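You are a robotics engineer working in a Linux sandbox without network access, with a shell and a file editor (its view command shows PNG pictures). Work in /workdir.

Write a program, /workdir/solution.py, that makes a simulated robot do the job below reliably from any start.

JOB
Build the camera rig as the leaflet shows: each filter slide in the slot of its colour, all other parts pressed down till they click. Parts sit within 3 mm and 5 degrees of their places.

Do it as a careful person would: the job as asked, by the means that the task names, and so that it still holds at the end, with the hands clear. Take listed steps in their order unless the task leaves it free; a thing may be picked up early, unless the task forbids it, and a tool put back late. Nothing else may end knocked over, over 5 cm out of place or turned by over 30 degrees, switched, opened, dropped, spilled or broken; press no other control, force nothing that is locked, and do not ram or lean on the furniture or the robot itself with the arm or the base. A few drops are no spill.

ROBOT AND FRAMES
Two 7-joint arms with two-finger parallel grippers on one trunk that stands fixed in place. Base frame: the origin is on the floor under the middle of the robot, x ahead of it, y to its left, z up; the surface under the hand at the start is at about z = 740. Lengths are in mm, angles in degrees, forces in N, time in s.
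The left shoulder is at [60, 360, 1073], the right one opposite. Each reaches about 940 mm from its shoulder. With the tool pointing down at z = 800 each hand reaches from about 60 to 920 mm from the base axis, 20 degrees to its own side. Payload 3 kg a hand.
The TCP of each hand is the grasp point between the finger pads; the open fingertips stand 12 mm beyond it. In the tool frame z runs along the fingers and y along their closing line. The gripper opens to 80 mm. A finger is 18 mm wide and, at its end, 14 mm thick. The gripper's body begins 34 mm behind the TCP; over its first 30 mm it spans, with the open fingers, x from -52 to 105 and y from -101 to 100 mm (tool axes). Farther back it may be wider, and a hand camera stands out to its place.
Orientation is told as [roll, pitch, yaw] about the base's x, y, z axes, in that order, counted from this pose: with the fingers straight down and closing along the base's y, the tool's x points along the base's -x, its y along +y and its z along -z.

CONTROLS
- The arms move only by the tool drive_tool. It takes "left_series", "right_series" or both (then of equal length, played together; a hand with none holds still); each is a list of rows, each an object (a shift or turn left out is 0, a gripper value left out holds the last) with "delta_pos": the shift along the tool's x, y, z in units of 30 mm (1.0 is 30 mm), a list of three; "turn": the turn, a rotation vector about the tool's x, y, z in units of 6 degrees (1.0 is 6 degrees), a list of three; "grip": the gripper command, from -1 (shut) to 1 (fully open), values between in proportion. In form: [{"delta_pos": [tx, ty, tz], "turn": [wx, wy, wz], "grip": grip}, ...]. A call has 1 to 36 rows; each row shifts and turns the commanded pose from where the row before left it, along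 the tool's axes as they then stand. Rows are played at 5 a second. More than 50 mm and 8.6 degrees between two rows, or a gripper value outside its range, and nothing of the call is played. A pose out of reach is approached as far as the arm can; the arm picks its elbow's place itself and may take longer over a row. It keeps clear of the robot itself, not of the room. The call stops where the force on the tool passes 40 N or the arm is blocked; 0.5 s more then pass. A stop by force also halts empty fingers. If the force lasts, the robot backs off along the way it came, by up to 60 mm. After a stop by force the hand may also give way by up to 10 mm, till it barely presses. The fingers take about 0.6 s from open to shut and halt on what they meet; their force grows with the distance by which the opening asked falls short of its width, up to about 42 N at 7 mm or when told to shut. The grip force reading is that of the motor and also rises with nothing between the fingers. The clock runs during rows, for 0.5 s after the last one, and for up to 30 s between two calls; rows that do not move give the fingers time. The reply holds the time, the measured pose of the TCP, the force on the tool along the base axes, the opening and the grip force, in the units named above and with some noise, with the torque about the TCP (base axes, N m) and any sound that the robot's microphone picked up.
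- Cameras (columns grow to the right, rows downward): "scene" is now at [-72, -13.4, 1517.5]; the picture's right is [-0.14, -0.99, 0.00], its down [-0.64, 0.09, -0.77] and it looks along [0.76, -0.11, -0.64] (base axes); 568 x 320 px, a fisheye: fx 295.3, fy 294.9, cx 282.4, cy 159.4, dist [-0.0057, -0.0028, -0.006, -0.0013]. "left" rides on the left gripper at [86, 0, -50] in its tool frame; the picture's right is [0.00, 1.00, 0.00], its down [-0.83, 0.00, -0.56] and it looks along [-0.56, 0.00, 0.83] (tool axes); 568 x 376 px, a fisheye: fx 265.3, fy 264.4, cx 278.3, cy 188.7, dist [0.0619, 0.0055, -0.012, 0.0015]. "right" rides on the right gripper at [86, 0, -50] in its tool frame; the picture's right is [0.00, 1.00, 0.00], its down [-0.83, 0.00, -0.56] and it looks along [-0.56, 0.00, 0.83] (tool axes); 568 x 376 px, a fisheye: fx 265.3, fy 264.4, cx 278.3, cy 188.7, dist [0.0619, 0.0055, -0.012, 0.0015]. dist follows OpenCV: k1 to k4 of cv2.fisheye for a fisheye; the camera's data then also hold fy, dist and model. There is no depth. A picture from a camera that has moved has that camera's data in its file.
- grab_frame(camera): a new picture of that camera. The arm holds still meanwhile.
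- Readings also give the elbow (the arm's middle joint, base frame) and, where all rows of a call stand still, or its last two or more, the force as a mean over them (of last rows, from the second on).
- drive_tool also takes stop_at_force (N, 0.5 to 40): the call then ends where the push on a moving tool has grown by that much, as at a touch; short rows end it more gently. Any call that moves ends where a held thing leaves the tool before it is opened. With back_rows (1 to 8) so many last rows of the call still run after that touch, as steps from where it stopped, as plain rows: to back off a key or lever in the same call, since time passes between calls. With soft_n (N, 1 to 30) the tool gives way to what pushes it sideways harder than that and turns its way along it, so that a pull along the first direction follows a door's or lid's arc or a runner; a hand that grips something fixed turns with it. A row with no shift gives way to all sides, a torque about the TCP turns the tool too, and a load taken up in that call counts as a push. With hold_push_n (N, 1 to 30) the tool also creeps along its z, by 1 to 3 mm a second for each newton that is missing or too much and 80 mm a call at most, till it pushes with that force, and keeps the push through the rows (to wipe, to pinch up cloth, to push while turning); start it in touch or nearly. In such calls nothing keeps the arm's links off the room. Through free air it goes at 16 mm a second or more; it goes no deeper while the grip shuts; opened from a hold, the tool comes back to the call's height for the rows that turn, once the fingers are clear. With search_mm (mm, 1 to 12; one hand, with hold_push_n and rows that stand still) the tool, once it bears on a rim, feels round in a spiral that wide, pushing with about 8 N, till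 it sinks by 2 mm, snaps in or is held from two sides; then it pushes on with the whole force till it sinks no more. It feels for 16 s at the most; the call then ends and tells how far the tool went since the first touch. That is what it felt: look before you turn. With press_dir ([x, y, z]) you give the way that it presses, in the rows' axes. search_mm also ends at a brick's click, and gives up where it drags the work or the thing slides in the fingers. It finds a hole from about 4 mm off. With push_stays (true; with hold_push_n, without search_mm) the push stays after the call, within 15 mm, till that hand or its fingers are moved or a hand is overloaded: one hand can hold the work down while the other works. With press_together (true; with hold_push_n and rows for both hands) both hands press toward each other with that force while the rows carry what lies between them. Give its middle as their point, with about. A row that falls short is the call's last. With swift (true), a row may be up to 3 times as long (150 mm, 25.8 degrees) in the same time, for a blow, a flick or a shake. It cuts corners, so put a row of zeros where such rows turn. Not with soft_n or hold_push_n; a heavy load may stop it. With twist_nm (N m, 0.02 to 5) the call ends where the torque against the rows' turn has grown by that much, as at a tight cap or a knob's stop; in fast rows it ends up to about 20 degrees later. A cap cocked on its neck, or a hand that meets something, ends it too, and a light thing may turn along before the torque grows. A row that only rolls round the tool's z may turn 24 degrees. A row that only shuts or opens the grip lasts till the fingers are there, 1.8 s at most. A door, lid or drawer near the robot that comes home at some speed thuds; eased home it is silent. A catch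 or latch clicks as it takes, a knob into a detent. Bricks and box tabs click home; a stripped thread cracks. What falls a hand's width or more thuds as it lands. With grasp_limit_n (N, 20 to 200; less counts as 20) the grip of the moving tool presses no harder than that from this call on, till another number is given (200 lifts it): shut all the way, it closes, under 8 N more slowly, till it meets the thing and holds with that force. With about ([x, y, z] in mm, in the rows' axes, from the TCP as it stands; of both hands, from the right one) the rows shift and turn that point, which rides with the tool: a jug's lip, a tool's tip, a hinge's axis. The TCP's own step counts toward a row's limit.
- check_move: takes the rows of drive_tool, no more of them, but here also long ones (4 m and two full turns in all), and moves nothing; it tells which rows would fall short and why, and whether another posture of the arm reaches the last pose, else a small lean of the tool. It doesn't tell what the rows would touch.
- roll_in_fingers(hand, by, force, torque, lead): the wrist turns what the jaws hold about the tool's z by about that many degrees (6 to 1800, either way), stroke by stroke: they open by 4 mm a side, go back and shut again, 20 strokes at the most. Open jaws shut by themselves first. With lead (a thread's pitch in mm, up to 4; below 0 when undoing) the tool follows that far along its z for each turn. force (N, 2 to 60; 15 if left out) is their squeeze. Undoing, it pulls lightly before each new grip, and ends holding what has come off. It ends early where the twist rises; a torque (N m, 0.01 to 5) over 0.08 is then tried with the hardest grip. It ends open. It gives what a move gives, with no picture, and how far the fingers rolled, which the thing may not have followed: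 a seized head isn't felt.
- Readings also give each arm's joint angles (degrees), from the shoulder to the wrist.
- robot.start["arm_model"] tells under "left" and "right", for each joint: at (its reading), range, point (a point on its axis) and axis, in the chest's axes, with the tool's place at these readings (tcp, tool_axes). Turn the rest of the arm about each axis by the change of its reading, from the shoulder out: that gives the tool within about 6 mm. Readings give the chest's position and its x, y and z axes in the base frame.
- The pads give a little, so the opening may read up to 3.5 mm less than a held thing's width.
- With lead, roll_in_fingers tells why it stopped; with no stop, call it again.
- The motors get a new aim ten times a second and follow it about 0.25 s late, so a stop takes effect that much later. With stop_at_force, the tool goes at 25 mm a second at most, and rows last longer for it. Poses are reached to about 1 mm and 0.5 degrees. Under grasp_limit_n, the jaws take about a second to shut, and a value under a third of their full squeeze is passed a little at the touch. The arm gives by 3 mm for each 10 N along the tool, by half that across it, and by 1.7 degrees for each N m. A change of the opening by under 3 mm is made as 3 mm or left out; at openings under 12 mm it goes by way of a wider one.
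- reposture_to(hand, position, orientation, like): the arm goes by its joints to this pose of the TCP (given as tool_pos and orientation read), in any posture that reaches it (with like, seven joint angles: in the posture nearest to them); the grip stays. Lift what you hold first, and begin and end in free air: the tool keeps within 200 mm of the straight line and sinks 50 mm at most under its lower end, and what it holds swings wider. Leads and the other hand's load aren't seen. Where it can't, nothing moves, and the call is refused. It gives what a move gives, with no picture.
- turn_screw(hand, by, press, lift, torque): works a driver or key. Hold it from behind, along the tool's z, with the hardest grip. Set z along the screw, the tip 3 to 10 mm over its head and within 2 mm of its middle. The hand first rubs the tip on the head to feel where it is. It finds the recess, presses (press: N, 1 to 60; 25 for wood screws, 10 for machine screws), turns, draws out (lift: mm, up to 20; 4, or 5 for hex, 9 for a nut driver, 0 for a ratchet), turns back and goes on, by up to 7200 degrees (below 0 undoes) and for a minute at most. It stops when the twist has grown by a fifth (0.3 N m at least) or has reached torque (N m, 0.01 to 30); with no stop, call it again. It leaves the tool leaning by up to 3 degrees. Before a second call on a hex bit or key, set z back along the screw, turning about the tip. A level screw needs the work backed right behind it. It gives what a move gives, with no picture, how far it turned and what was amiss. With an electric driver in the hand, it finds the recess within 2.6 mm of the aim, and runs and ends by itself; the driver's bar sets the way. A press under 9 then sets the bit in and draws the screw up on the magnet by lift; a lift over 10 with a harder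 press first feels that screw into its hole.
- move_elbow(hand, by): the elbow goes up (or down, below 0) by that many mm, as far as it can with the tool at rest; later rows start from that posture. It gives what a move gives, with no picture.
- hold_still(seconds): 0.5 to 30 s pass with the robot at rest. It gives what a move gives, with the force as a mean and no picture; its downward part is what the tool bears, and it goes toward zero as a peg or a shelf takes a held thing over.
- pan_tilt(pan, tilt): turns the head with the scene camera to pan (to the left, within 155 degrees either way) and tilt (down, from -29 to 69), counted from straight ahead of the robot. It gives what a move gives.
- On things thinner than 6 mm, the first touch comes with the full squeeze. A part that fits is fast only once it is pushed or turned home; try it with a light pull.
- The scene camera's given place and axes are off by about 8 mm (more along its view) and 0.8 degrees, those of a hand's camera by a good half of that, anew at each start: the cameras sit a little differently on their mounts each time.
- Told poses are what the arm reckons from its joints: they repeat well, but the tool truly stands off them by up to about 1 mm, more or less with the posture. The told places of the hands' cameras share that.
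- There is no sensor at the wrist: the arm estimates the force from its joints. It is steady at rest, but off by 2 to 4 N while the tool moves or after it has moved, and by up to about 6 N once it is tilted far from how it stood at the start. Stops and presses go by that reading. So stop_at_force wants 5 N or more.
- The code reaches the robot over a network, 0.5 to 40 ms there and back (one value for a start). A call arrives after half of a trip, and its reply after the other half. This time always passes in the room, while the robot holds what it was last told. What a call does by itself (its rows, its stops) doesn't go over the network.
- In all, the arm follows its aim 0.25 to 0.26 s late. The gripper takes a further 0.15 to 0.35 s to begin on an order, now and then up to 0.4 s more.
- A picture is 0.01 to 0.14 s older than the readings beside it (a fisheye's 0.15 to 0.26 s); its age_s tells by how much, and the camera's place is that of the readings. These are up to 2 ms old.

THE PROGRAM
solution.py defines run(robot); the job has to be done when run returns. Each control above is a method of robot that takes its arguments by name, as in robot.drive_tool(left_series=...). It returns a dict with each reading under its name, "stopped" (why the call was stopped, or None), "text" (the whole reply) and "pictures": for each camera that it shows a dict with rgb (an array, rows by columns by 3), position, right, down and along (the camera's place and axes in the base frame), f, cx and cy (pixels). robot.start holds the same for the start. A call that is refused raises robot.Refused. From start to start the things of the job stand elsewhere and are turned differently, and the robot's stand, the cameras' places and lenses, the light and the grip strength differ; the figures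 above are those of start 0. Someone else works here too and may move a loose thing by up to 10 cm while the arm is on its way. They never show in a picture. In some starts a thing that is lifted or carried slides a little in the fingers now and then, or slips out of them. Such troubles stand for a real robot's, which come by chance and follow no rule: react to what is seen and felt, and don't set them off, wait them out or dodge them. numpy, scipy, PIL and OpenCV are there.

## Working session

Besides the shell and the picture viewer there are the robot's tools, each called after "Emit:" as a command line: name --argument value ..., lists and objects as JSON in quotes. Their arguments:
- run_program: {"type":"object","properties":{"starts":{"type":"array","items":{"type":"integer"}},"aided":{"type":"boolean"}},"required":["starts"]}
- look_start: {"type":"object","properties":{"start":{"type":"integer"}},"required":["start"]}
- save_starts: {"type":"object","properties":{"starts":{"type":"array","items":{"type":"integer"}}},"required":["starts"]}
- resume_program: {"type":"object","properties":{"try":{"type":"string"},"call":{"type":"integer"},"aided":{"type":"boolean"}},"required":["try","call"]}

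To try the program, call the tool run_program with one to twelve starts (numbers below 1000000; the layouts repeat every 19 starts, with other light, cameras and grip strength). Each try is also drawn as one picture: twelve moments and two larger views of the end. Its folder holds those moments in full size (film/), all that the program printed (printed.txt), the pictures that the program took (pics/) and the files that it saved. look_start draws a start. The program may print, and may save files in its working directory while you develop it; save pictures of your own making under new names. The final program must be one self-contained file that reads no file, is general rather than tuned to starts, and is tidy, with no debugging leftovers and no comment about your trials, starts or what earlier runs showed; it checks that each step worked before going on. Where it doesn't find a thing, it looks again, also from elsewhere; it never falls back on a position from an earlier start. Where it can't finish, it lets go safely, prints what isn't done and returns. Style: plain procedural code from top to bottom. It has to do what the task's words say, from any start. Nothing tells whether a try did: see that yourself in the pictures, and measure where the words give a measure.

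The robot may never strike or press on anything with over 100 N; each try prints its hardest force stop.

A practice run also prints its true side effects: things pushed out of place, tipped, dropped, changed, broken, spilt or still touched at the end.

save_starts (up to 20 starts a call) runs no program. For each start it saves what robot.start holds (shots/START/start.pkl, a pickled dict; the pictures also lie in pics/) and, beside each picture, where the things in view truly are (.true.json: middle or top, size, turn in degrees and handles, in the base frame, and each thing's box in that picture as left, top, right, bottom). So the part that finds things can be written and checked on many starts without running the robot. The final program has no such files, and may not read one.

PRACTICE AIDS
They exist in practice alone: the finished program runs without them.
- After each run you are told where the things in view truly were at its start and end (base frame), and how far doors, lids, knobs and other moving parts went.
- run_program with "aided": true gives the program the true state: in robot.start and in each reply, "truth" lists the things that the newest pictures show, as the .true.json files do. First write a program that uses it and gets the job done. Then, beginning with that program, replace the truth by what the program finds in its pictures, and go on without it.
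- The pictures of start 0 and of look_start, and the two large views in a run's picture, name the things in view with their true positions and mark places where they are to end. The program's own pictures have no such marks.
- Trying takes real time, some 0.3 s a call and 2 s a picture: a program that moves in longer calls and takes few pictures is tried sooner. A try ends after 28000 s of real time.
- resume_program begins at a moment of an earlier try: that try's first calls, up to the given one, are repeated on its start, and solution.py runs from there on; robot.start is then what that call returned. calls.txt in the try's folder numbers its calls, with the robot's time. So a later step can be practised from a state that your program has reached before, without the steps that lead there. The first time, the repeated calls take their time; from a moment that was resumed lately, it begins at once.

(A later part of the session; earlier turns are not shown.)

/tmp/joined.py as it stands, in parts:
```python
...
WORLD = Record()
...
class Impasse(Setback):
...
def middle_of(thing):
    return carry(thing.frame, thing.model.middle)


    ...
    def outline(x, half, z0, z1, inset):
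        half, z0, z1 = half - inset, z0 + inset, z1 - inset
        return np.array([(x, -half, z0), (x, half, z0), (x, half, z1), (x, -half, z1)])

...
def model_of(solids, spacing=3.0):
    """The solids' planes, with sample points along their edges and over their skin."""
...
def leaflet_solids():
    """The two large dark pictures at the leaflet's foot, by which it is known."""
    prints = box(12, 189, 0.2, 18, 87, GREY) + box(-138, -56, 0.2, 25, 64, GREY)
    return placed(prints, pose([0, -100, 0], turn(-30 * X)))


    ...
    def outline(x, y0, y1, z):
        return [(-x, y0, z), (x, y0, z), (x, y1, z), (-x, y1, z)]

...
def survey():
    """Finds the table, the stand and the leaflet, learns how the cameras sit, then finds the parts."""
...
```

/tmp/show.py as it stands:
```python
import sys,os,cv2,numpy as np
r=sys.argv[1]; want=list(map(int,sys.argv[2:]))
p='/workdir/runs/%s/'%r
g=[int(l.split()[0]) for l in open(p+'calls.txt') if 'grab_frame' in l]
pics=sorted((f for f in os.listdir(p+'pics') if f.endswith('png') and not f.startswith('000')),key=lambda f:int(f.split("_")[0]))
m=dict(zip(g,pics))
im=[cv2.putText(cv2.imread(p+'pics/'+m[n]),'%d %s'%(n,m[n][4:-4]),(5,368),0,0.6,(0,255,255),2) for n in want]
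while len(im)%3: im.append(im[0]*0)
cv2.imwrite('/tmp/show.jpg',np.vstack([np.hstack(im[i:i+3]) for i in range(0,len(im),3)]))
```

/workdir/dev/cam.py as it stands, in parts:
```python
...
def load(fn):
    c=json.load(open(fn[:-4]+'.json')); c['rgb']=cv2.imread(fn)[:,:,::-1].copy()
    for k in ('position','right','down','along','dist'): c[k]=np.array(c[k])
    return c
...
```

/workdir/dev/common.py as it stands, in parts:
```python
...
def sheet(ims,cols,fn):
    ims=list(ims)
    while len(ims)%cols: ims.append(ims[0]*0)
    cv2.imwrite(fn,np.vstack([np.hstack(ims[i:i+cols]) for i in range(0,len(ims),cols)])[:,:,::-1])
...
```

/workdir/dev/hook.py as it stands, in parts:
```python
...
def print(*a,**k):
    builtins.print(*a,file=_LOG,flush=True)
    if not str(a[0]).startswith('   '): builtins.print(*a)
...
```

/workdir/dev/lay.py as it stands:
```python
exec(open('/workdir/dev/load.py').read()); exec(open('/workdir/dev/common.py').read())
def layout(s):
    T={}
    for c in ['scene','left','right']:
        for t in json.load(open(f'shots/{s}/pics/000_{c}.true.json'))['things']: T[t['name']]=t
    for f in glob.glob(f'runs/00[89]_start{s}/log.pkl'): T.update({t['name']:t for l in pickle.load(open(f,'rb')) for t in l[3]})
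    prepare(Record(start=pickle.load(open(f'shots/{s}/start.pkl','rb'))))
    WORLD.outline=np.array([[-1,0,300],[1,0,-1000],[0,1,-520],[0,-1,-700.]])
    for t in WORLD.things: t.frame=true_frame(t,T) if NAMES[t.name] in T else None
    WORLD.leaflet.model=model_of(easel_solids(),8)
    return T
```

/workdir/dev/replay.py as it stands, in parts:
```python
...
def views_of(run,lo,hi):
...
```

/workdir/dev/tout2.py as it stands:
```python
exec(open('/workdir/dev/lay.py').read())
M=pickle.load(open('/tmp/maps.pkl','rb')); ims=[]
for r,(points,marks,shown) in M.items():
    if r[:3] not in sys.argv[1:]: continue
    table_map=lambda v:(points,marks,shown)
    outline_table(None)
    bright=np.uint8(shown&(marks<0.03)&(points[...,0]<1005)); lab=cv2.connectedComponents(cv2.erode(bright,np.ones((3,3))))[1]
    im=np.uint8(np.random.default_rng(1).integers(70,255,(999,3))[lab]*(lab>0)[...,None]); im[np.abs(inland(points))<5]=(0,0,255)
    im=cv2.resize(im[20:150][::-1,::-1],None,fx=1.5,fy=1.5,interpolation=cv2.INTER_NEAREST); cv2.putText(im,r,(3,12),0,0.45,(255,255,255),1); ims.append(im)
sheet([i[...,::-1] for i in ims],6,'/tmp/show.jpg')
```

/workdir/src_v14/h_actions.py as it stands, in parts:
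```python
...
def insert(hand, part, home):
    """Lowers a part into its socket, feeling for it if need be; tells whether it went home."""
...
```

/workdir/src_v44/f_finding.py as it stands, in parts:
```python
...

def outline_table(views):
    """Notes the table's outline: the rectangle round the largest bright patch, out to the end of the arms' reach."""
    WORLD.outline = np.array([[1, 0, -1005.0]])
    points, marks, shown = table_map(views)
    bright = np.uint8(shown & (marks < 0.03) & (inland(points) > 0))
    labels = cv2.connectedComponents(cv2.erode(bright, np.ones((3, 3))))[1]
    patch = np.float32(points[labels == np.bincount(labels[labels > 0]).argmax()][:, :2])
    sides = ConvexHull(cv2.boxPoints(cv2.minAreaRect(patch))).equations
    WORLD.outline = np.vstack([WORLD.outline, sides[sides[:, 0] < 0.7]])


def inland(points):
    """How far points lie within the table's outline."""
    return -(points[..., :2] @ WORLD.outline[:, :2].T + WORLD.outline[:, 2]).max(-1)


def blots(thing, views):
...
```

View /tmp/show.jpg

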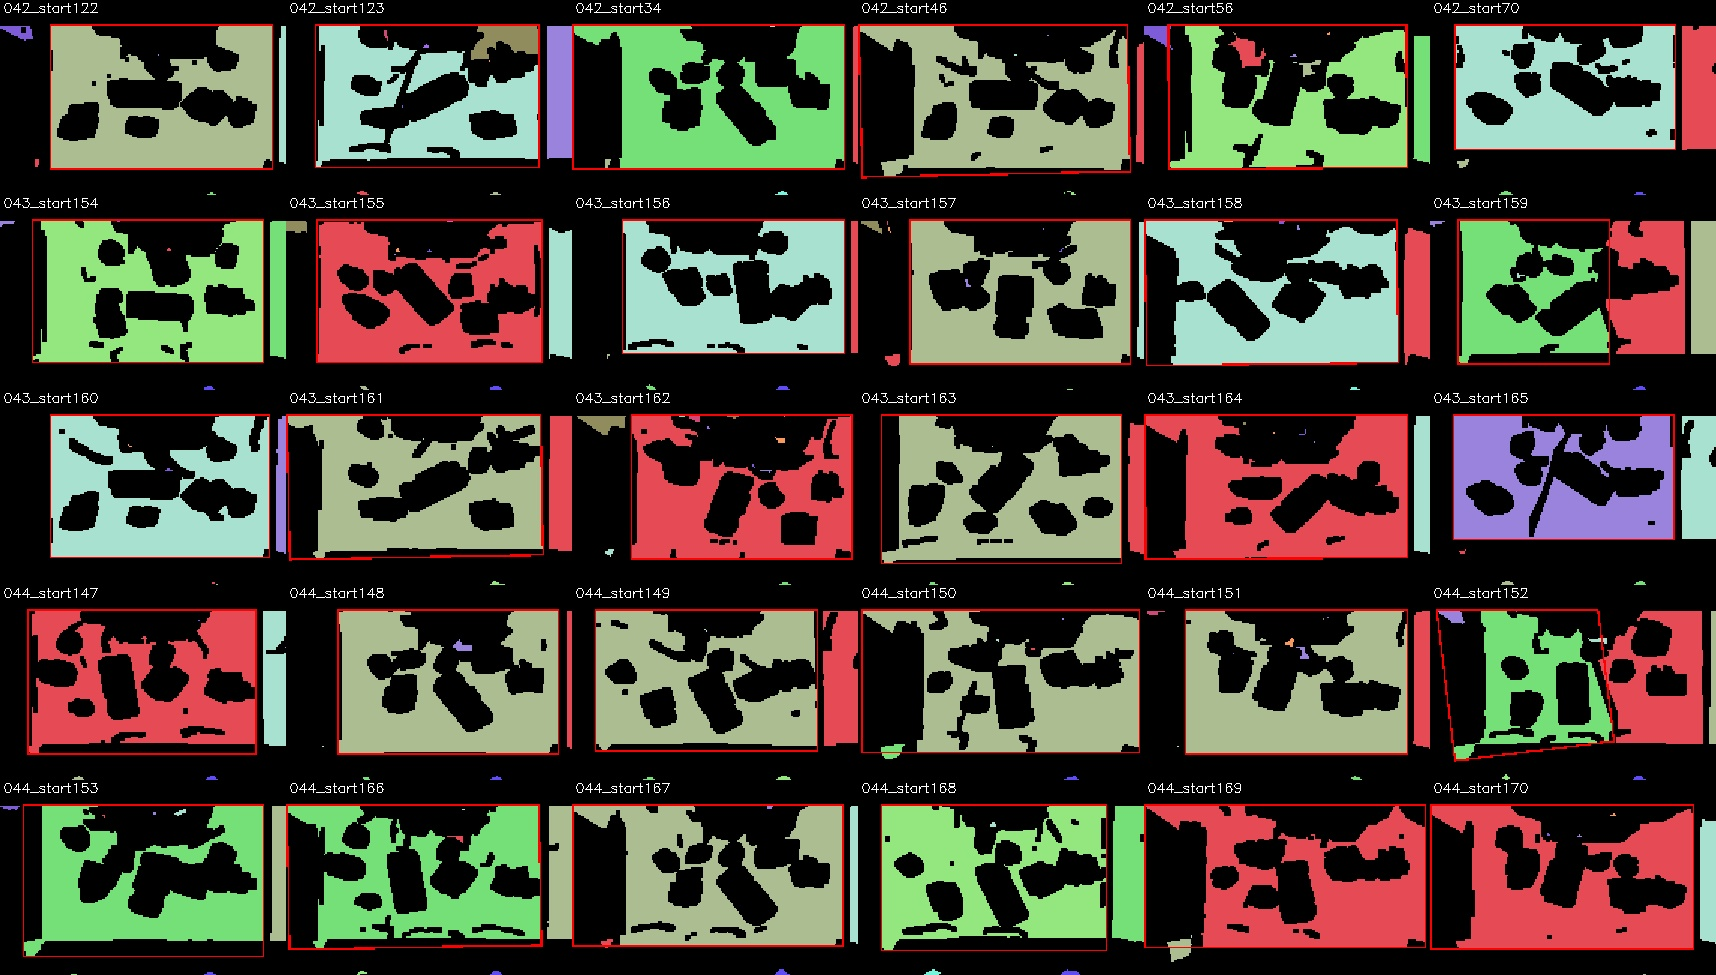

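```bash
cd /workdir; python3 - <<'E'
import sys; sys.path.insert(0,'/workdir/dev')
from ed import *
s=open('src/f_finding.py').read()
a=s.index('def outline_table'); b=s.index('def inland')
s=s[:a]+'''def outline_table(views):
    """Notes the table's outline, out to the end of the arms' reach.

    The table is made of the bright patches that reach in before the robot; a side lies where most of their rows end.
    """
    WORLD.outline = np.array([[1, 0, -1005.0]])
    points, marks, shown = table_map(views)
    bright = np.uint8(shown & (marks < 0.03) & (inland(points) > 0))
    labels = cv2.connectedComponents(cv2.erode(bright, np.ones((3, 3))))[1]
    before = (np.abs(points[..., :2] - [600, 0]) < [200, 400]).all(2) & (labels > 0)
    x, y = (np.ma.masked_array(points[..., axis], ~np.isin(labels, labels[before])) for axis in (0, 1))
    front, right, left = (np.ma.median(ends) for ends in (x.min(0), y.min(1), y.max(1)))
    WORLD.outline = np.vstack([WORLD.outline, [-1, 0, front], [0, -1, right], [0, 1, -left]])


'''+s[b:]
open('src/f_finding.py','w').write(s)
E
awk 'length>120' src/*.py; sed -i 's/^sheet(/print(len(ims)); sheet(/' dev/tout2.py; python3 dev/tout2.py 042 043 044 027 028; cat > /tmp/o.py <<'E'
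exec(open('/workdir/dev/lay.py').read())
M=pickle.load(open('/tmp/maps.pkl','rb')); R={}
for r,(points,marks,shown) in M.items():
    table_map=lambda v:(points,marks,shown)
    outline_table(None); R.setdefault(int(r.split('start')[1])%19,[]).append(tuple(WORLD.outline[1:,2].astype(int).tolist()))
for k in sorted(R): print(k,R[k])
E
python3 /tmp/o.py
```

```text
54
0 [(300, -680, -464), (304, -680, -456), (300, -680, -472), (300, -680, -468)]
1 [(316, -640, -520), (316, -648, -520), (284, -640, -536)]
2 [(300, -640, -536), (316, -632, -520), (252, -640, -512)]
3 [(316, -584, -544), (308, -584, -584), (308, -576, -576), (244, -592, -584)]
4 [(300, -688, -472), (300, -688, -472), (300, -680, -472)]
5 [(292, -688, -464), (288, -696, -464), (300, -672, -464), (244, -680, -472)]
6 [(308, -584, -560), (308, -576, -592), (244, -584, -592)]
7 [(308, -584, -592), (312, -592, -576), (308, -584, -568), (308, -584, -592), (292, -592, -592)]
8 [(292, -688, -472), (316, -680, -480), (288, -680, -488), (292, -680, -488), (244, -688, -488), (244, -672, -464), (244, -672, -488)]
9 [(308, -600, -592), (308, -576, -560), (308, -584, -576), (308, -576, -560), (300, -584, -584), (292, -592, -592)]
10 [(284, -736, -408), (308, -728, -424), (300, -728, -424), (244, -728, -416)]
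11 [(300, -640, -536), (300, -640, -512), (300, -648, -504), (244, -640, -544)]
12 [(300, -632, -520), (300, -632, -496), (300, -640, -520), (244, -632, -536)]
13 [(348, -512, -632), (340, -520, -632), (340, -760, -640), (348, -536, -624), (340, -760, -640), (348, -536, -624), (348, -528, -640)]
14 [(300, -584, -584), (308, -584, -584), (292, -600, -576), (292, -584, -592)]
15 [(316, -688, -464), (244, -688, -496), (252, -688, -464), (252, -680, -472)]
16 [(308, -520, -648), (292, -528, -640), (300, -528, -640)]
17 [(308, -736, -432), (308, -744, -424), (252, -728, -408), (252, -728, -432)]
18 [(300, -632, -536), (300, -640, -536), (316, -632, -520), (252, -624, -512), (244, -632, -536), (244, -632, -536)]
```

View /tmp/show.jpg

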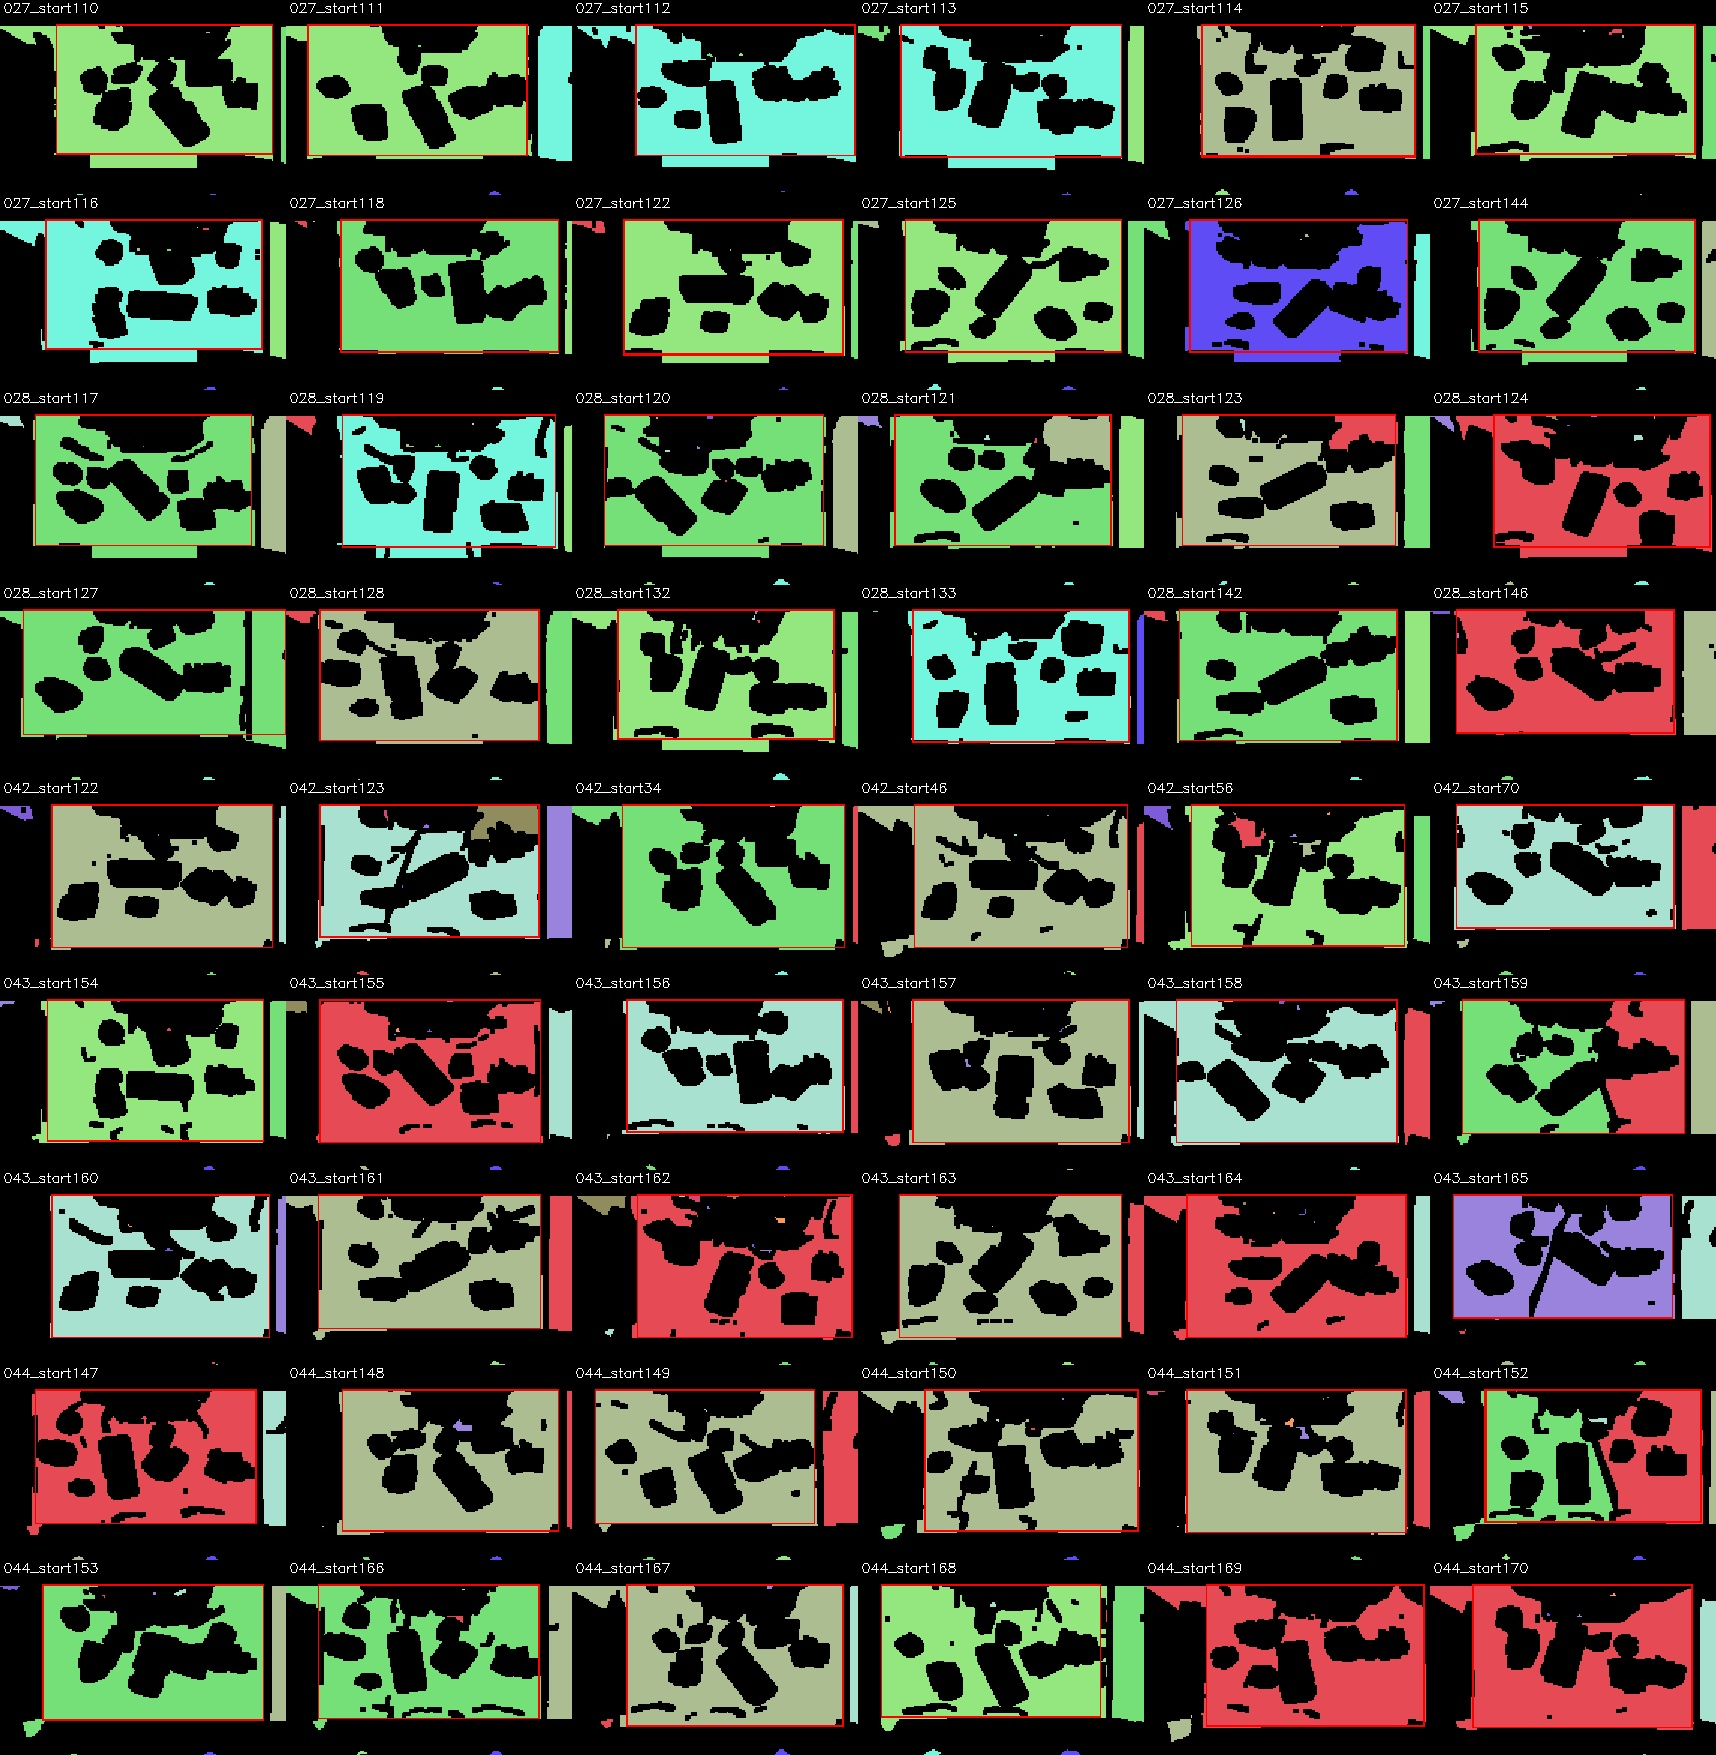

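```bash
cd /workdir; cat > dev/tstreak.py <<'E'
exec(open('/workdir/dev/replay.py').read())
layout(0)
for t in WORLD.things: t.frame=None
ims=[]
for RUN,ks in (('044_start152',(2,3,4,7,8,9)),('043_start165',(3,4,9)),('044_start153',(3,4,9))):
    g=[int(l.split()[0]) for l in open(f'runs/{RUN}/calls.txt') if 'grab_frame' in l]
    V=views_of(RUN,0,g[9])
    for k in ks:
        v=V[k]; im=np.uint8(np.clip(v.smooth*200,0,255)*(0.5+0.5*v.valid[...,None])); m=np.linalg.norm(v.looks,axis=2)>0.1
        im[m]=im[m]*0.5+[127,0,0]; ims.append(im)
sheet(ims,3,'/tmp/show.jpg')
E
python3 dev/tstreak.py
```

```text
(no output)
```

View /tmp/show.jpg

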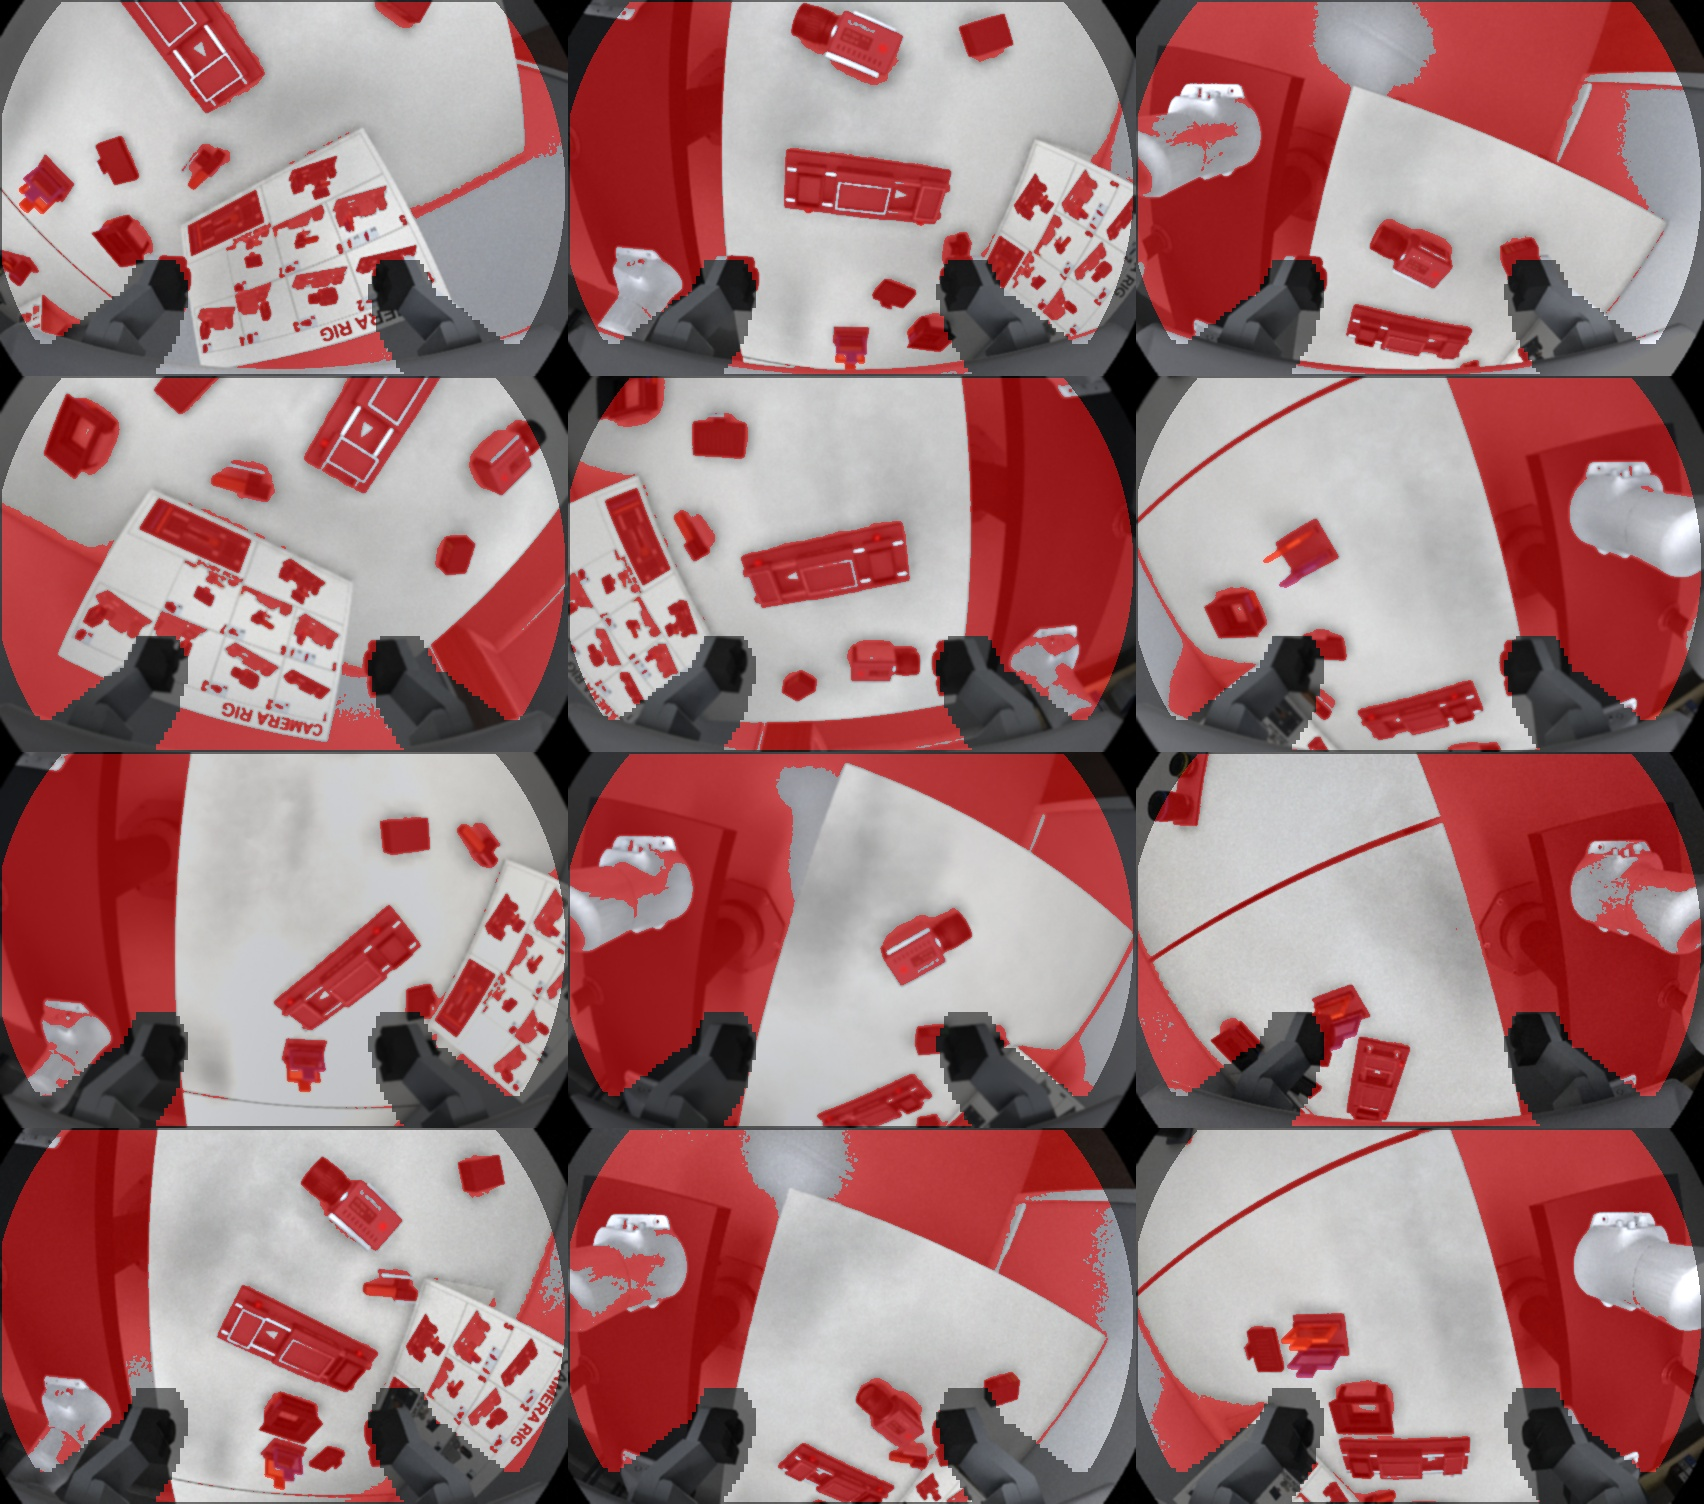

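```bash
cd /workdir; cat > dev/tsurv.py <<'E'
exec(open('/workdir/dev/replay.py').read())
from multiprocessing import Pool
def one(RUN):
    global sweep,look_around,park
    T=layout(int(RUN.split('start')[1])%19); true={t.name:middle_of(t) for t in WORLD.parts if t.frame is not None}
    for t in WORLD.things: t.frame=None
    WORLD.leaflet.model=model_of(leaflet_solids(),3.0)
    g=[int(l.split()[0]) for l in open(f'runs/{RUN}/calls.txt') if 'grab_frame' in l]
    V=views_of(RUN,0,g[15]); it=iter([V[:10]]); la=iter([V[10:13],V[13:16]])
    sweep=lambda h:next(it); look_around=lambda *a:next(la); park=lambda h:None
    try: survey(); note=''
    except StopIteration: note='AGAIN'
    print(RUN,note,'leaflet',WORLD.leaflet.frame is not None,'holder',WORLD.holder.frame is not None,[None if p.frame is None else round(np.linalg.norm(middle_of(p)-true.get(p.name,0))) for p in WORLD.parts],flush=True)
runs=sorted((os.path.basename(d) for d in glob.glob('runs/04[234]_*')),key=lambda r:r[-3:] not in('152','159'))
with Pool(2) as P: P.map(one,runs,1)
E
OMP_NUM_THREADS=1 python3 dev/tsurv.py > /tmp/surv.txt 2>&1 &
cat runs/044_start150/printed.txt; grep -n -v -E "reposture_to$|drive_tool$|grab_frame$" runs/044_start150/calls.txt; sleep 1
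```

```text
Setback: the camera has left the fingers.
Setback: the matte box has left the fingers.
Setback: the matte box has left the fingers.
Setback: the matte box has left the fingers.
The rig is built.
89:89 150.8 s hold_still
278:278 411.6 s hold_still
298:298 446.4 s hold_still
321:321 486.9 s hold_still
```

View /workdir/runs/044_start150/film.png

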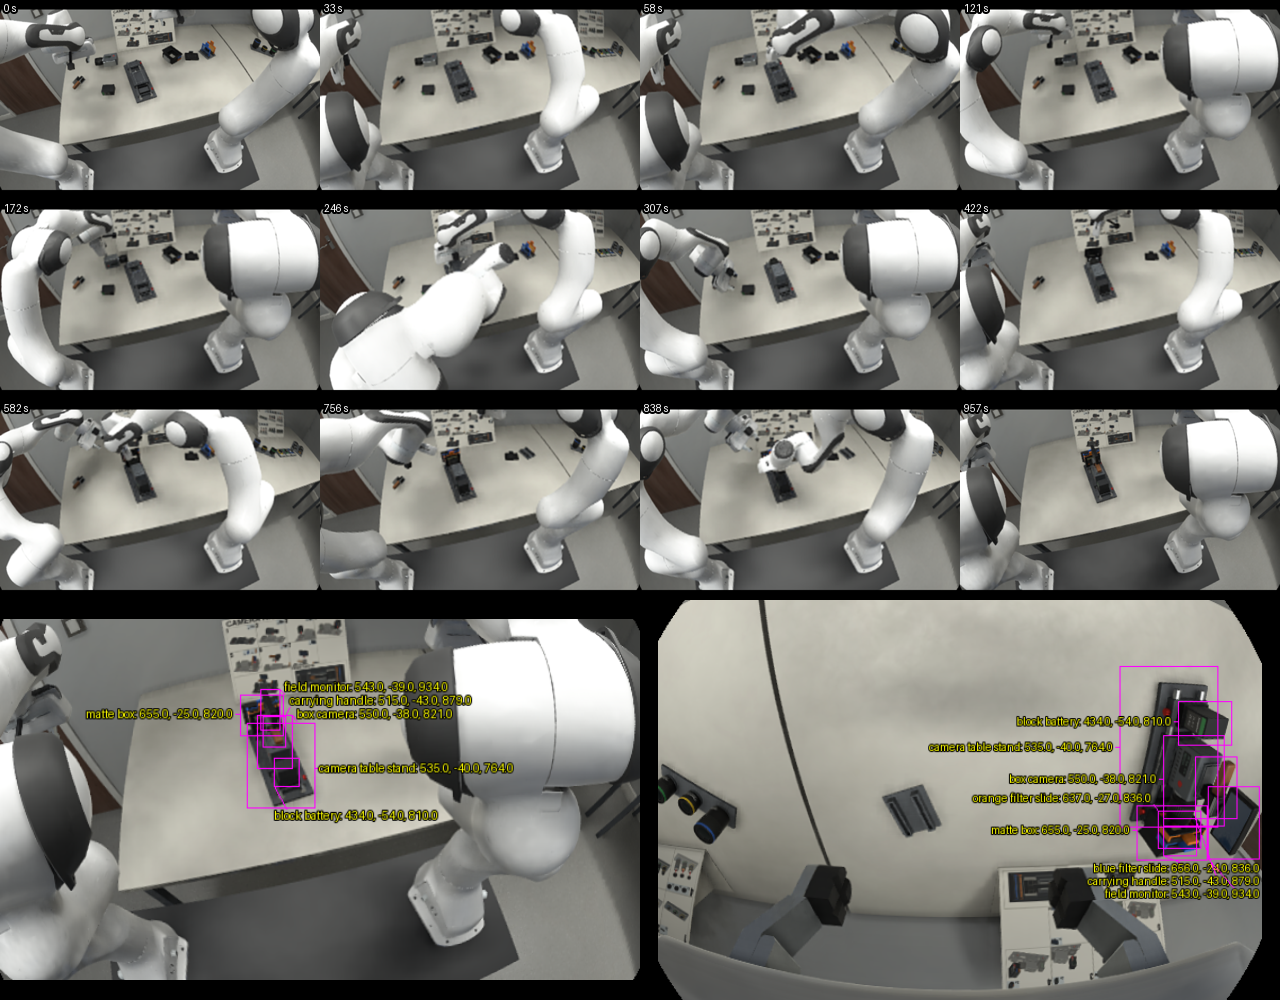

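```bash
cd /workdir; sed -n 255,350p runs/044_start150/calls.txt | awk '{printf "%s:%s:%s ",$1,$2,substr($4,1,4)}'; echo; G=$(awk '$4=="grab_frame" && $1>258 && $1<345 {print $1}' runs/044_start150/calls.txt); echo $G; python3 /tmp/show.py 044_start150 $(echo $G | cut -d' ' -f1-18); python3 -c "
import cv2; i=cv2.imread('/tmp/show.jpg'); cv2.imwrite('/tmp/show.jpg',cv2.resize(i,None,fx=.8,fy=.8,interpolation=cv2.INTER_AREA))"
```

```text
255:377.1:repo 256:379.0:repo 257:380.1:driv 258:380.2:grab 259:382.0:repo 260:383.7:repo 261:385.4:repo 262:386.6:driv 263:386.6:grab 264:390.8:repo 265:392.1:repo 266:394.2:driv 267:395.4:driv 268:395.4:grab 269:396.9:driv 270:396.9:grab 271:399.3:driv 272:400.9:driv 273:402.4:driv 274:403.9:driv 275:403.9:grab 276:407.8:repo 277:409.1:repo 278:411.6:hold 279:413.5:repo 280:415.3:repo 281:417.2:driv 282:418.4:driv 283:418.4:grab 284:420.4:repo 285:422.2:repo 286:423.4:driv 287:423.4:grab 288:432.8:repo 289:434.5:driv 290:435.6:driv 291:435.7:grab 292:437.4:driv 293:437.4:grab 294:439.7:driv 295:441.2:driv 296:442.8:driv 297:443.9:driv 298:446.4:hold 299:447.8:repo 300:449.2:repo 301:450.9:driv 302:452.0:driv 303:452.0:grab 304:453.8:repo 305:455.5:repo 306:456.6:driv 307:456.6:grab 308:465.9:repo 309:467.8:driv 310:468.9:driv 311:468.9:grab 312:470.4:driv 313:470.4:grab 314:473.2:driv 315:474.9:driv 316:476.4:driv 317:477.9:driv 318:478.0:grab 319:482.9:repo 320:484.4:repo 321:486.9:hold 322:488.8:repo 323:491.5:repo 324:493.5:repo 325:495.4:driv 326:495.4:grab 327:497.3:repo 328:499.1:repo 329:500.9:repo 330:502.0:driv 331:502.0:grab 332:510.6:repo 333:512.1:driv 334:513.2:driv 335:513.2:grab 336:514.7:driv 337:514.7:grab 338:517.0:driv 339:518.5:driv 340:520.0:driv 341:521.6:driv 342:521.6:grab 343:523.9:repo 344:525.1:repo 345:526.2:driv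 346:526.3:grab 347:528.8:repo 348:530.4:repo 349:532.3:driv 350:533.4:driv 
263 268 270 275 283 287 291 293 303 307 311 313 318 326 331 335 337 342
```

View /tmp/show.jpg

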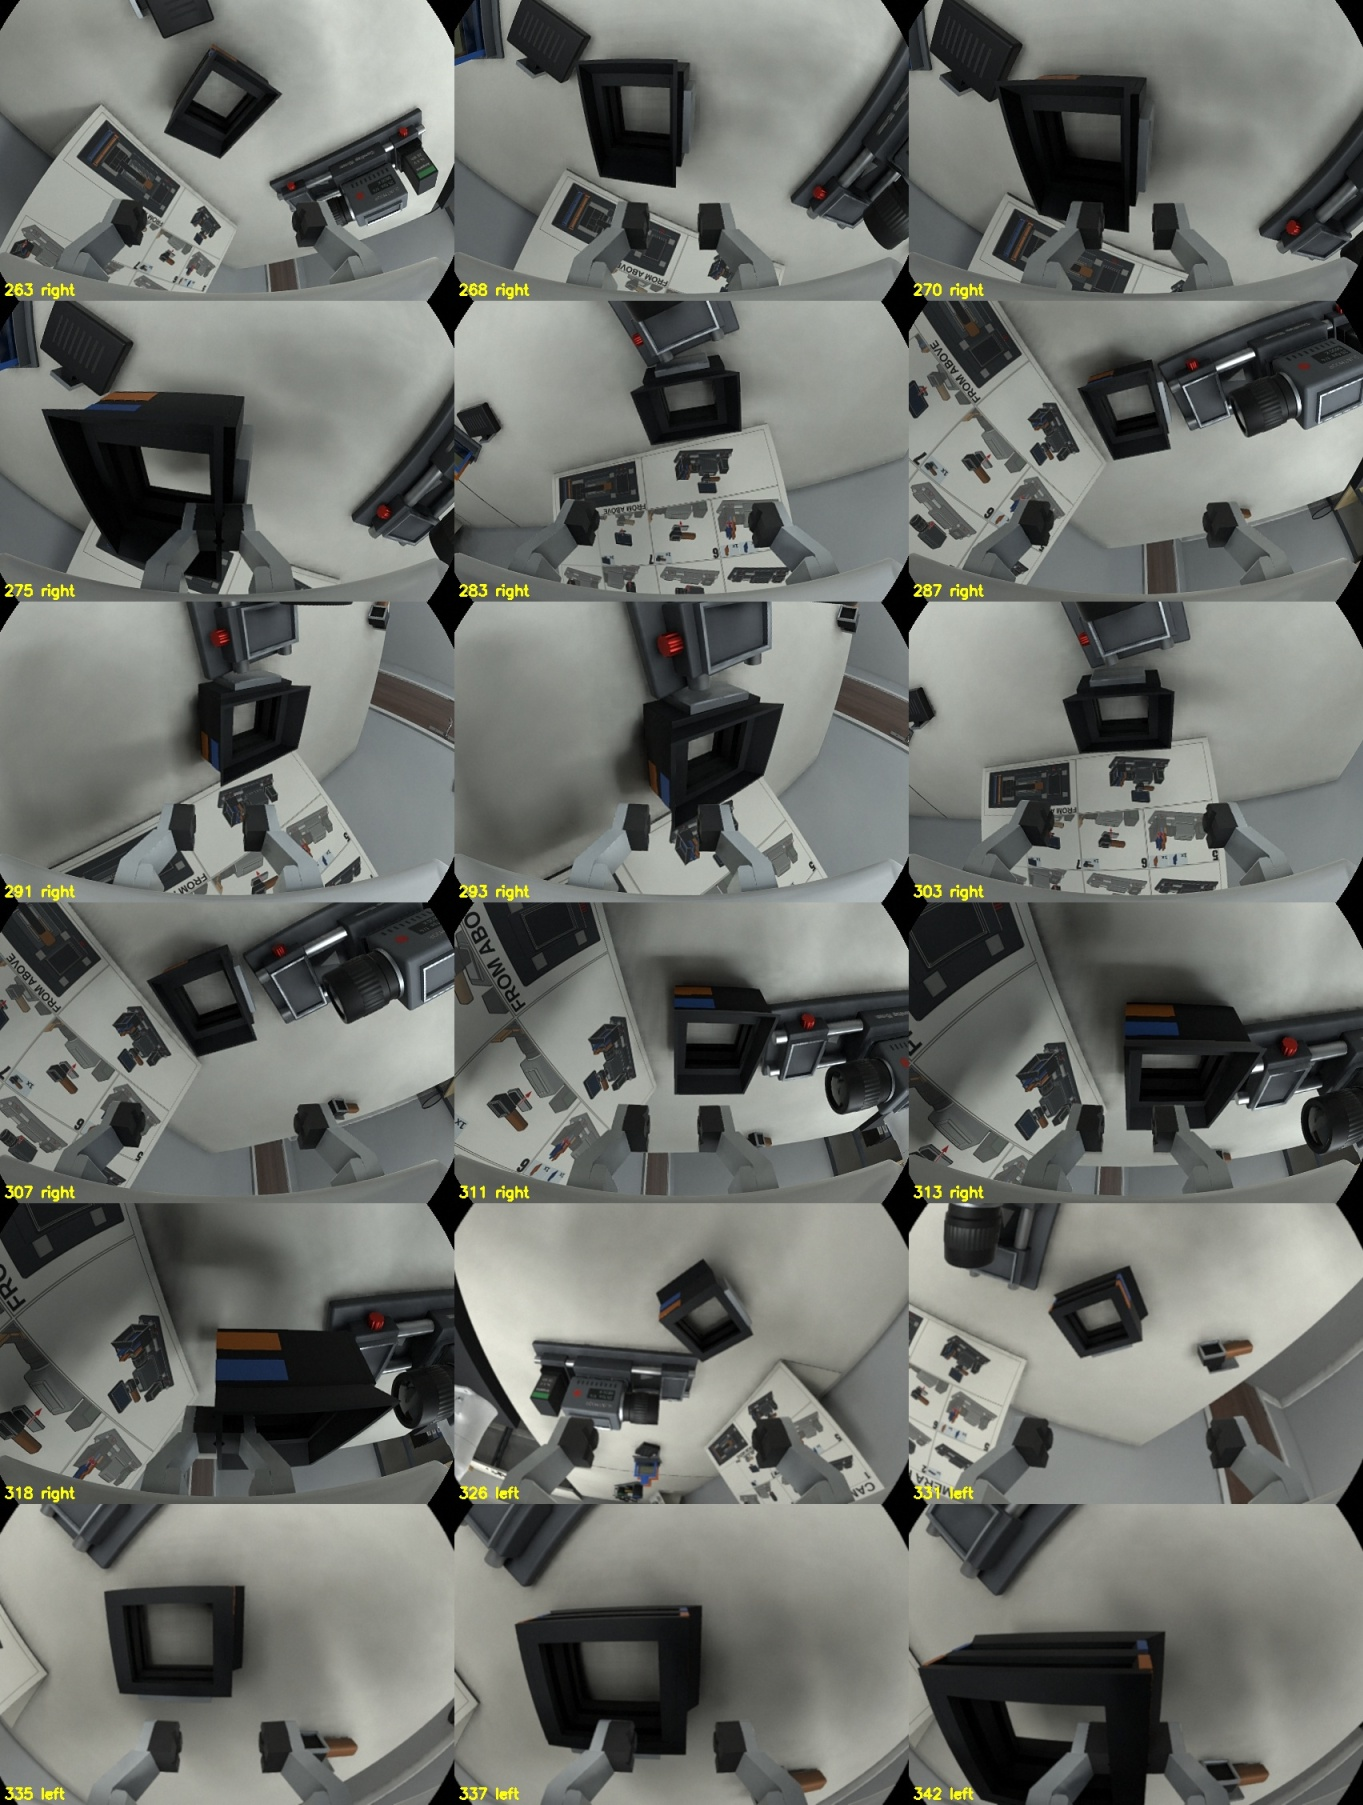

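```bash
for i in $(seq 100); do pgrep -f tsurv.py >/dev/null && [ $(wc -l < /tmp/surv.txt) -lt 30 ] || break; sleep 5; done; cat /tmp/surv.txt
```

```text
043_start159  leaflet True holder True [2, 2, 2, 4, 2, 3, 3]
044_start152  leaflet True holder True [2, 1, 2, 1, 1, 1, 2]
043_start155  leaflet True holder True [2, 2, 2, 2, 2, 3, 3]
043_start164  leaflet True holder True [2, 1, 2, 3, 3, 2, 3]
044_start150  leaflet True holder True [1, 2, 2, 3, 3, 1, 2]
042_start56  leaflet True holder True [1, 1, 1, 2, 2, 1, 1]
043_start154  leaflet True holder True [1, 1, 1, 2, 2, 1, 2]
043_start157  leaflet True holder True [1, 1, 2, 3, 2, 2, 2]
044_start148  leaflet True holder True [1, 1, 2, 2, 1, 1, 1]
044_start170  leaflet True holder True [2, 3, 0, 2, 2, 1, 2]
042_start46  leaflet True holder True [1, 2, 1, 2, 0, 1, 2]
043_start158  leaflet True holder True [3, 3, 4, 3, 4, 3, 2]
043_start156  leaflet True holder True [1, 1, 0, 3, 1, 0, 1]
043_start163  leaflet True holder True [2, 2, 2, 5, 1, 2, 2]
043_start162  leaflet True holder True [0, 1, 2, 1, 1, 1, 1]
042_start70  leaflet True holder True [1, 0, 0, 1, 1, 1, 1]
042_start122  leaflet True holder True [1, 1, 1, 2, 1, 1, 2]
043_start165  leaflet True holder True [1, 0, 1, 1, 2, 1, 1]
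044_start153  leaflet True holder True [2, 2, 1, 1, 0, 1, 0]
044_start169  leaflet True holder True [2, 1, 1, 2, 1, 1, 1]
043_start161  leaflet True holder True [0, 1, 1, 1, 2, 1, 1]
044_start147  leaflet True holder True [1, 1, 1, 2, 1, 1, 1]
044_start149  leaflet True holder True [1, 1, 1, 1, 2, 1, 1]
044_start167 AGAIN leaflet True holder True [1, 2, None, 3, 2, 1, 2]
044_start166  leaflet True holder True [1, 1, 1, 1, 0, 1, 1]
044_start168  leaflet True holder True [0, 1, 2, 2, 1, 2, 1]
042_start123  leaflet True holder True [1, 2, 1, 3, 3, 1, 1]
042_start34  leaflet True holder True [1, 1, 3, 2, 1, 2, 1]
044_start151  leaflet True holder True [2, 1, 1, 1, 1, 1, 1]
043_start160  leaflet True holder True [1, 1, 2, 3, 3, 2, 3]
```

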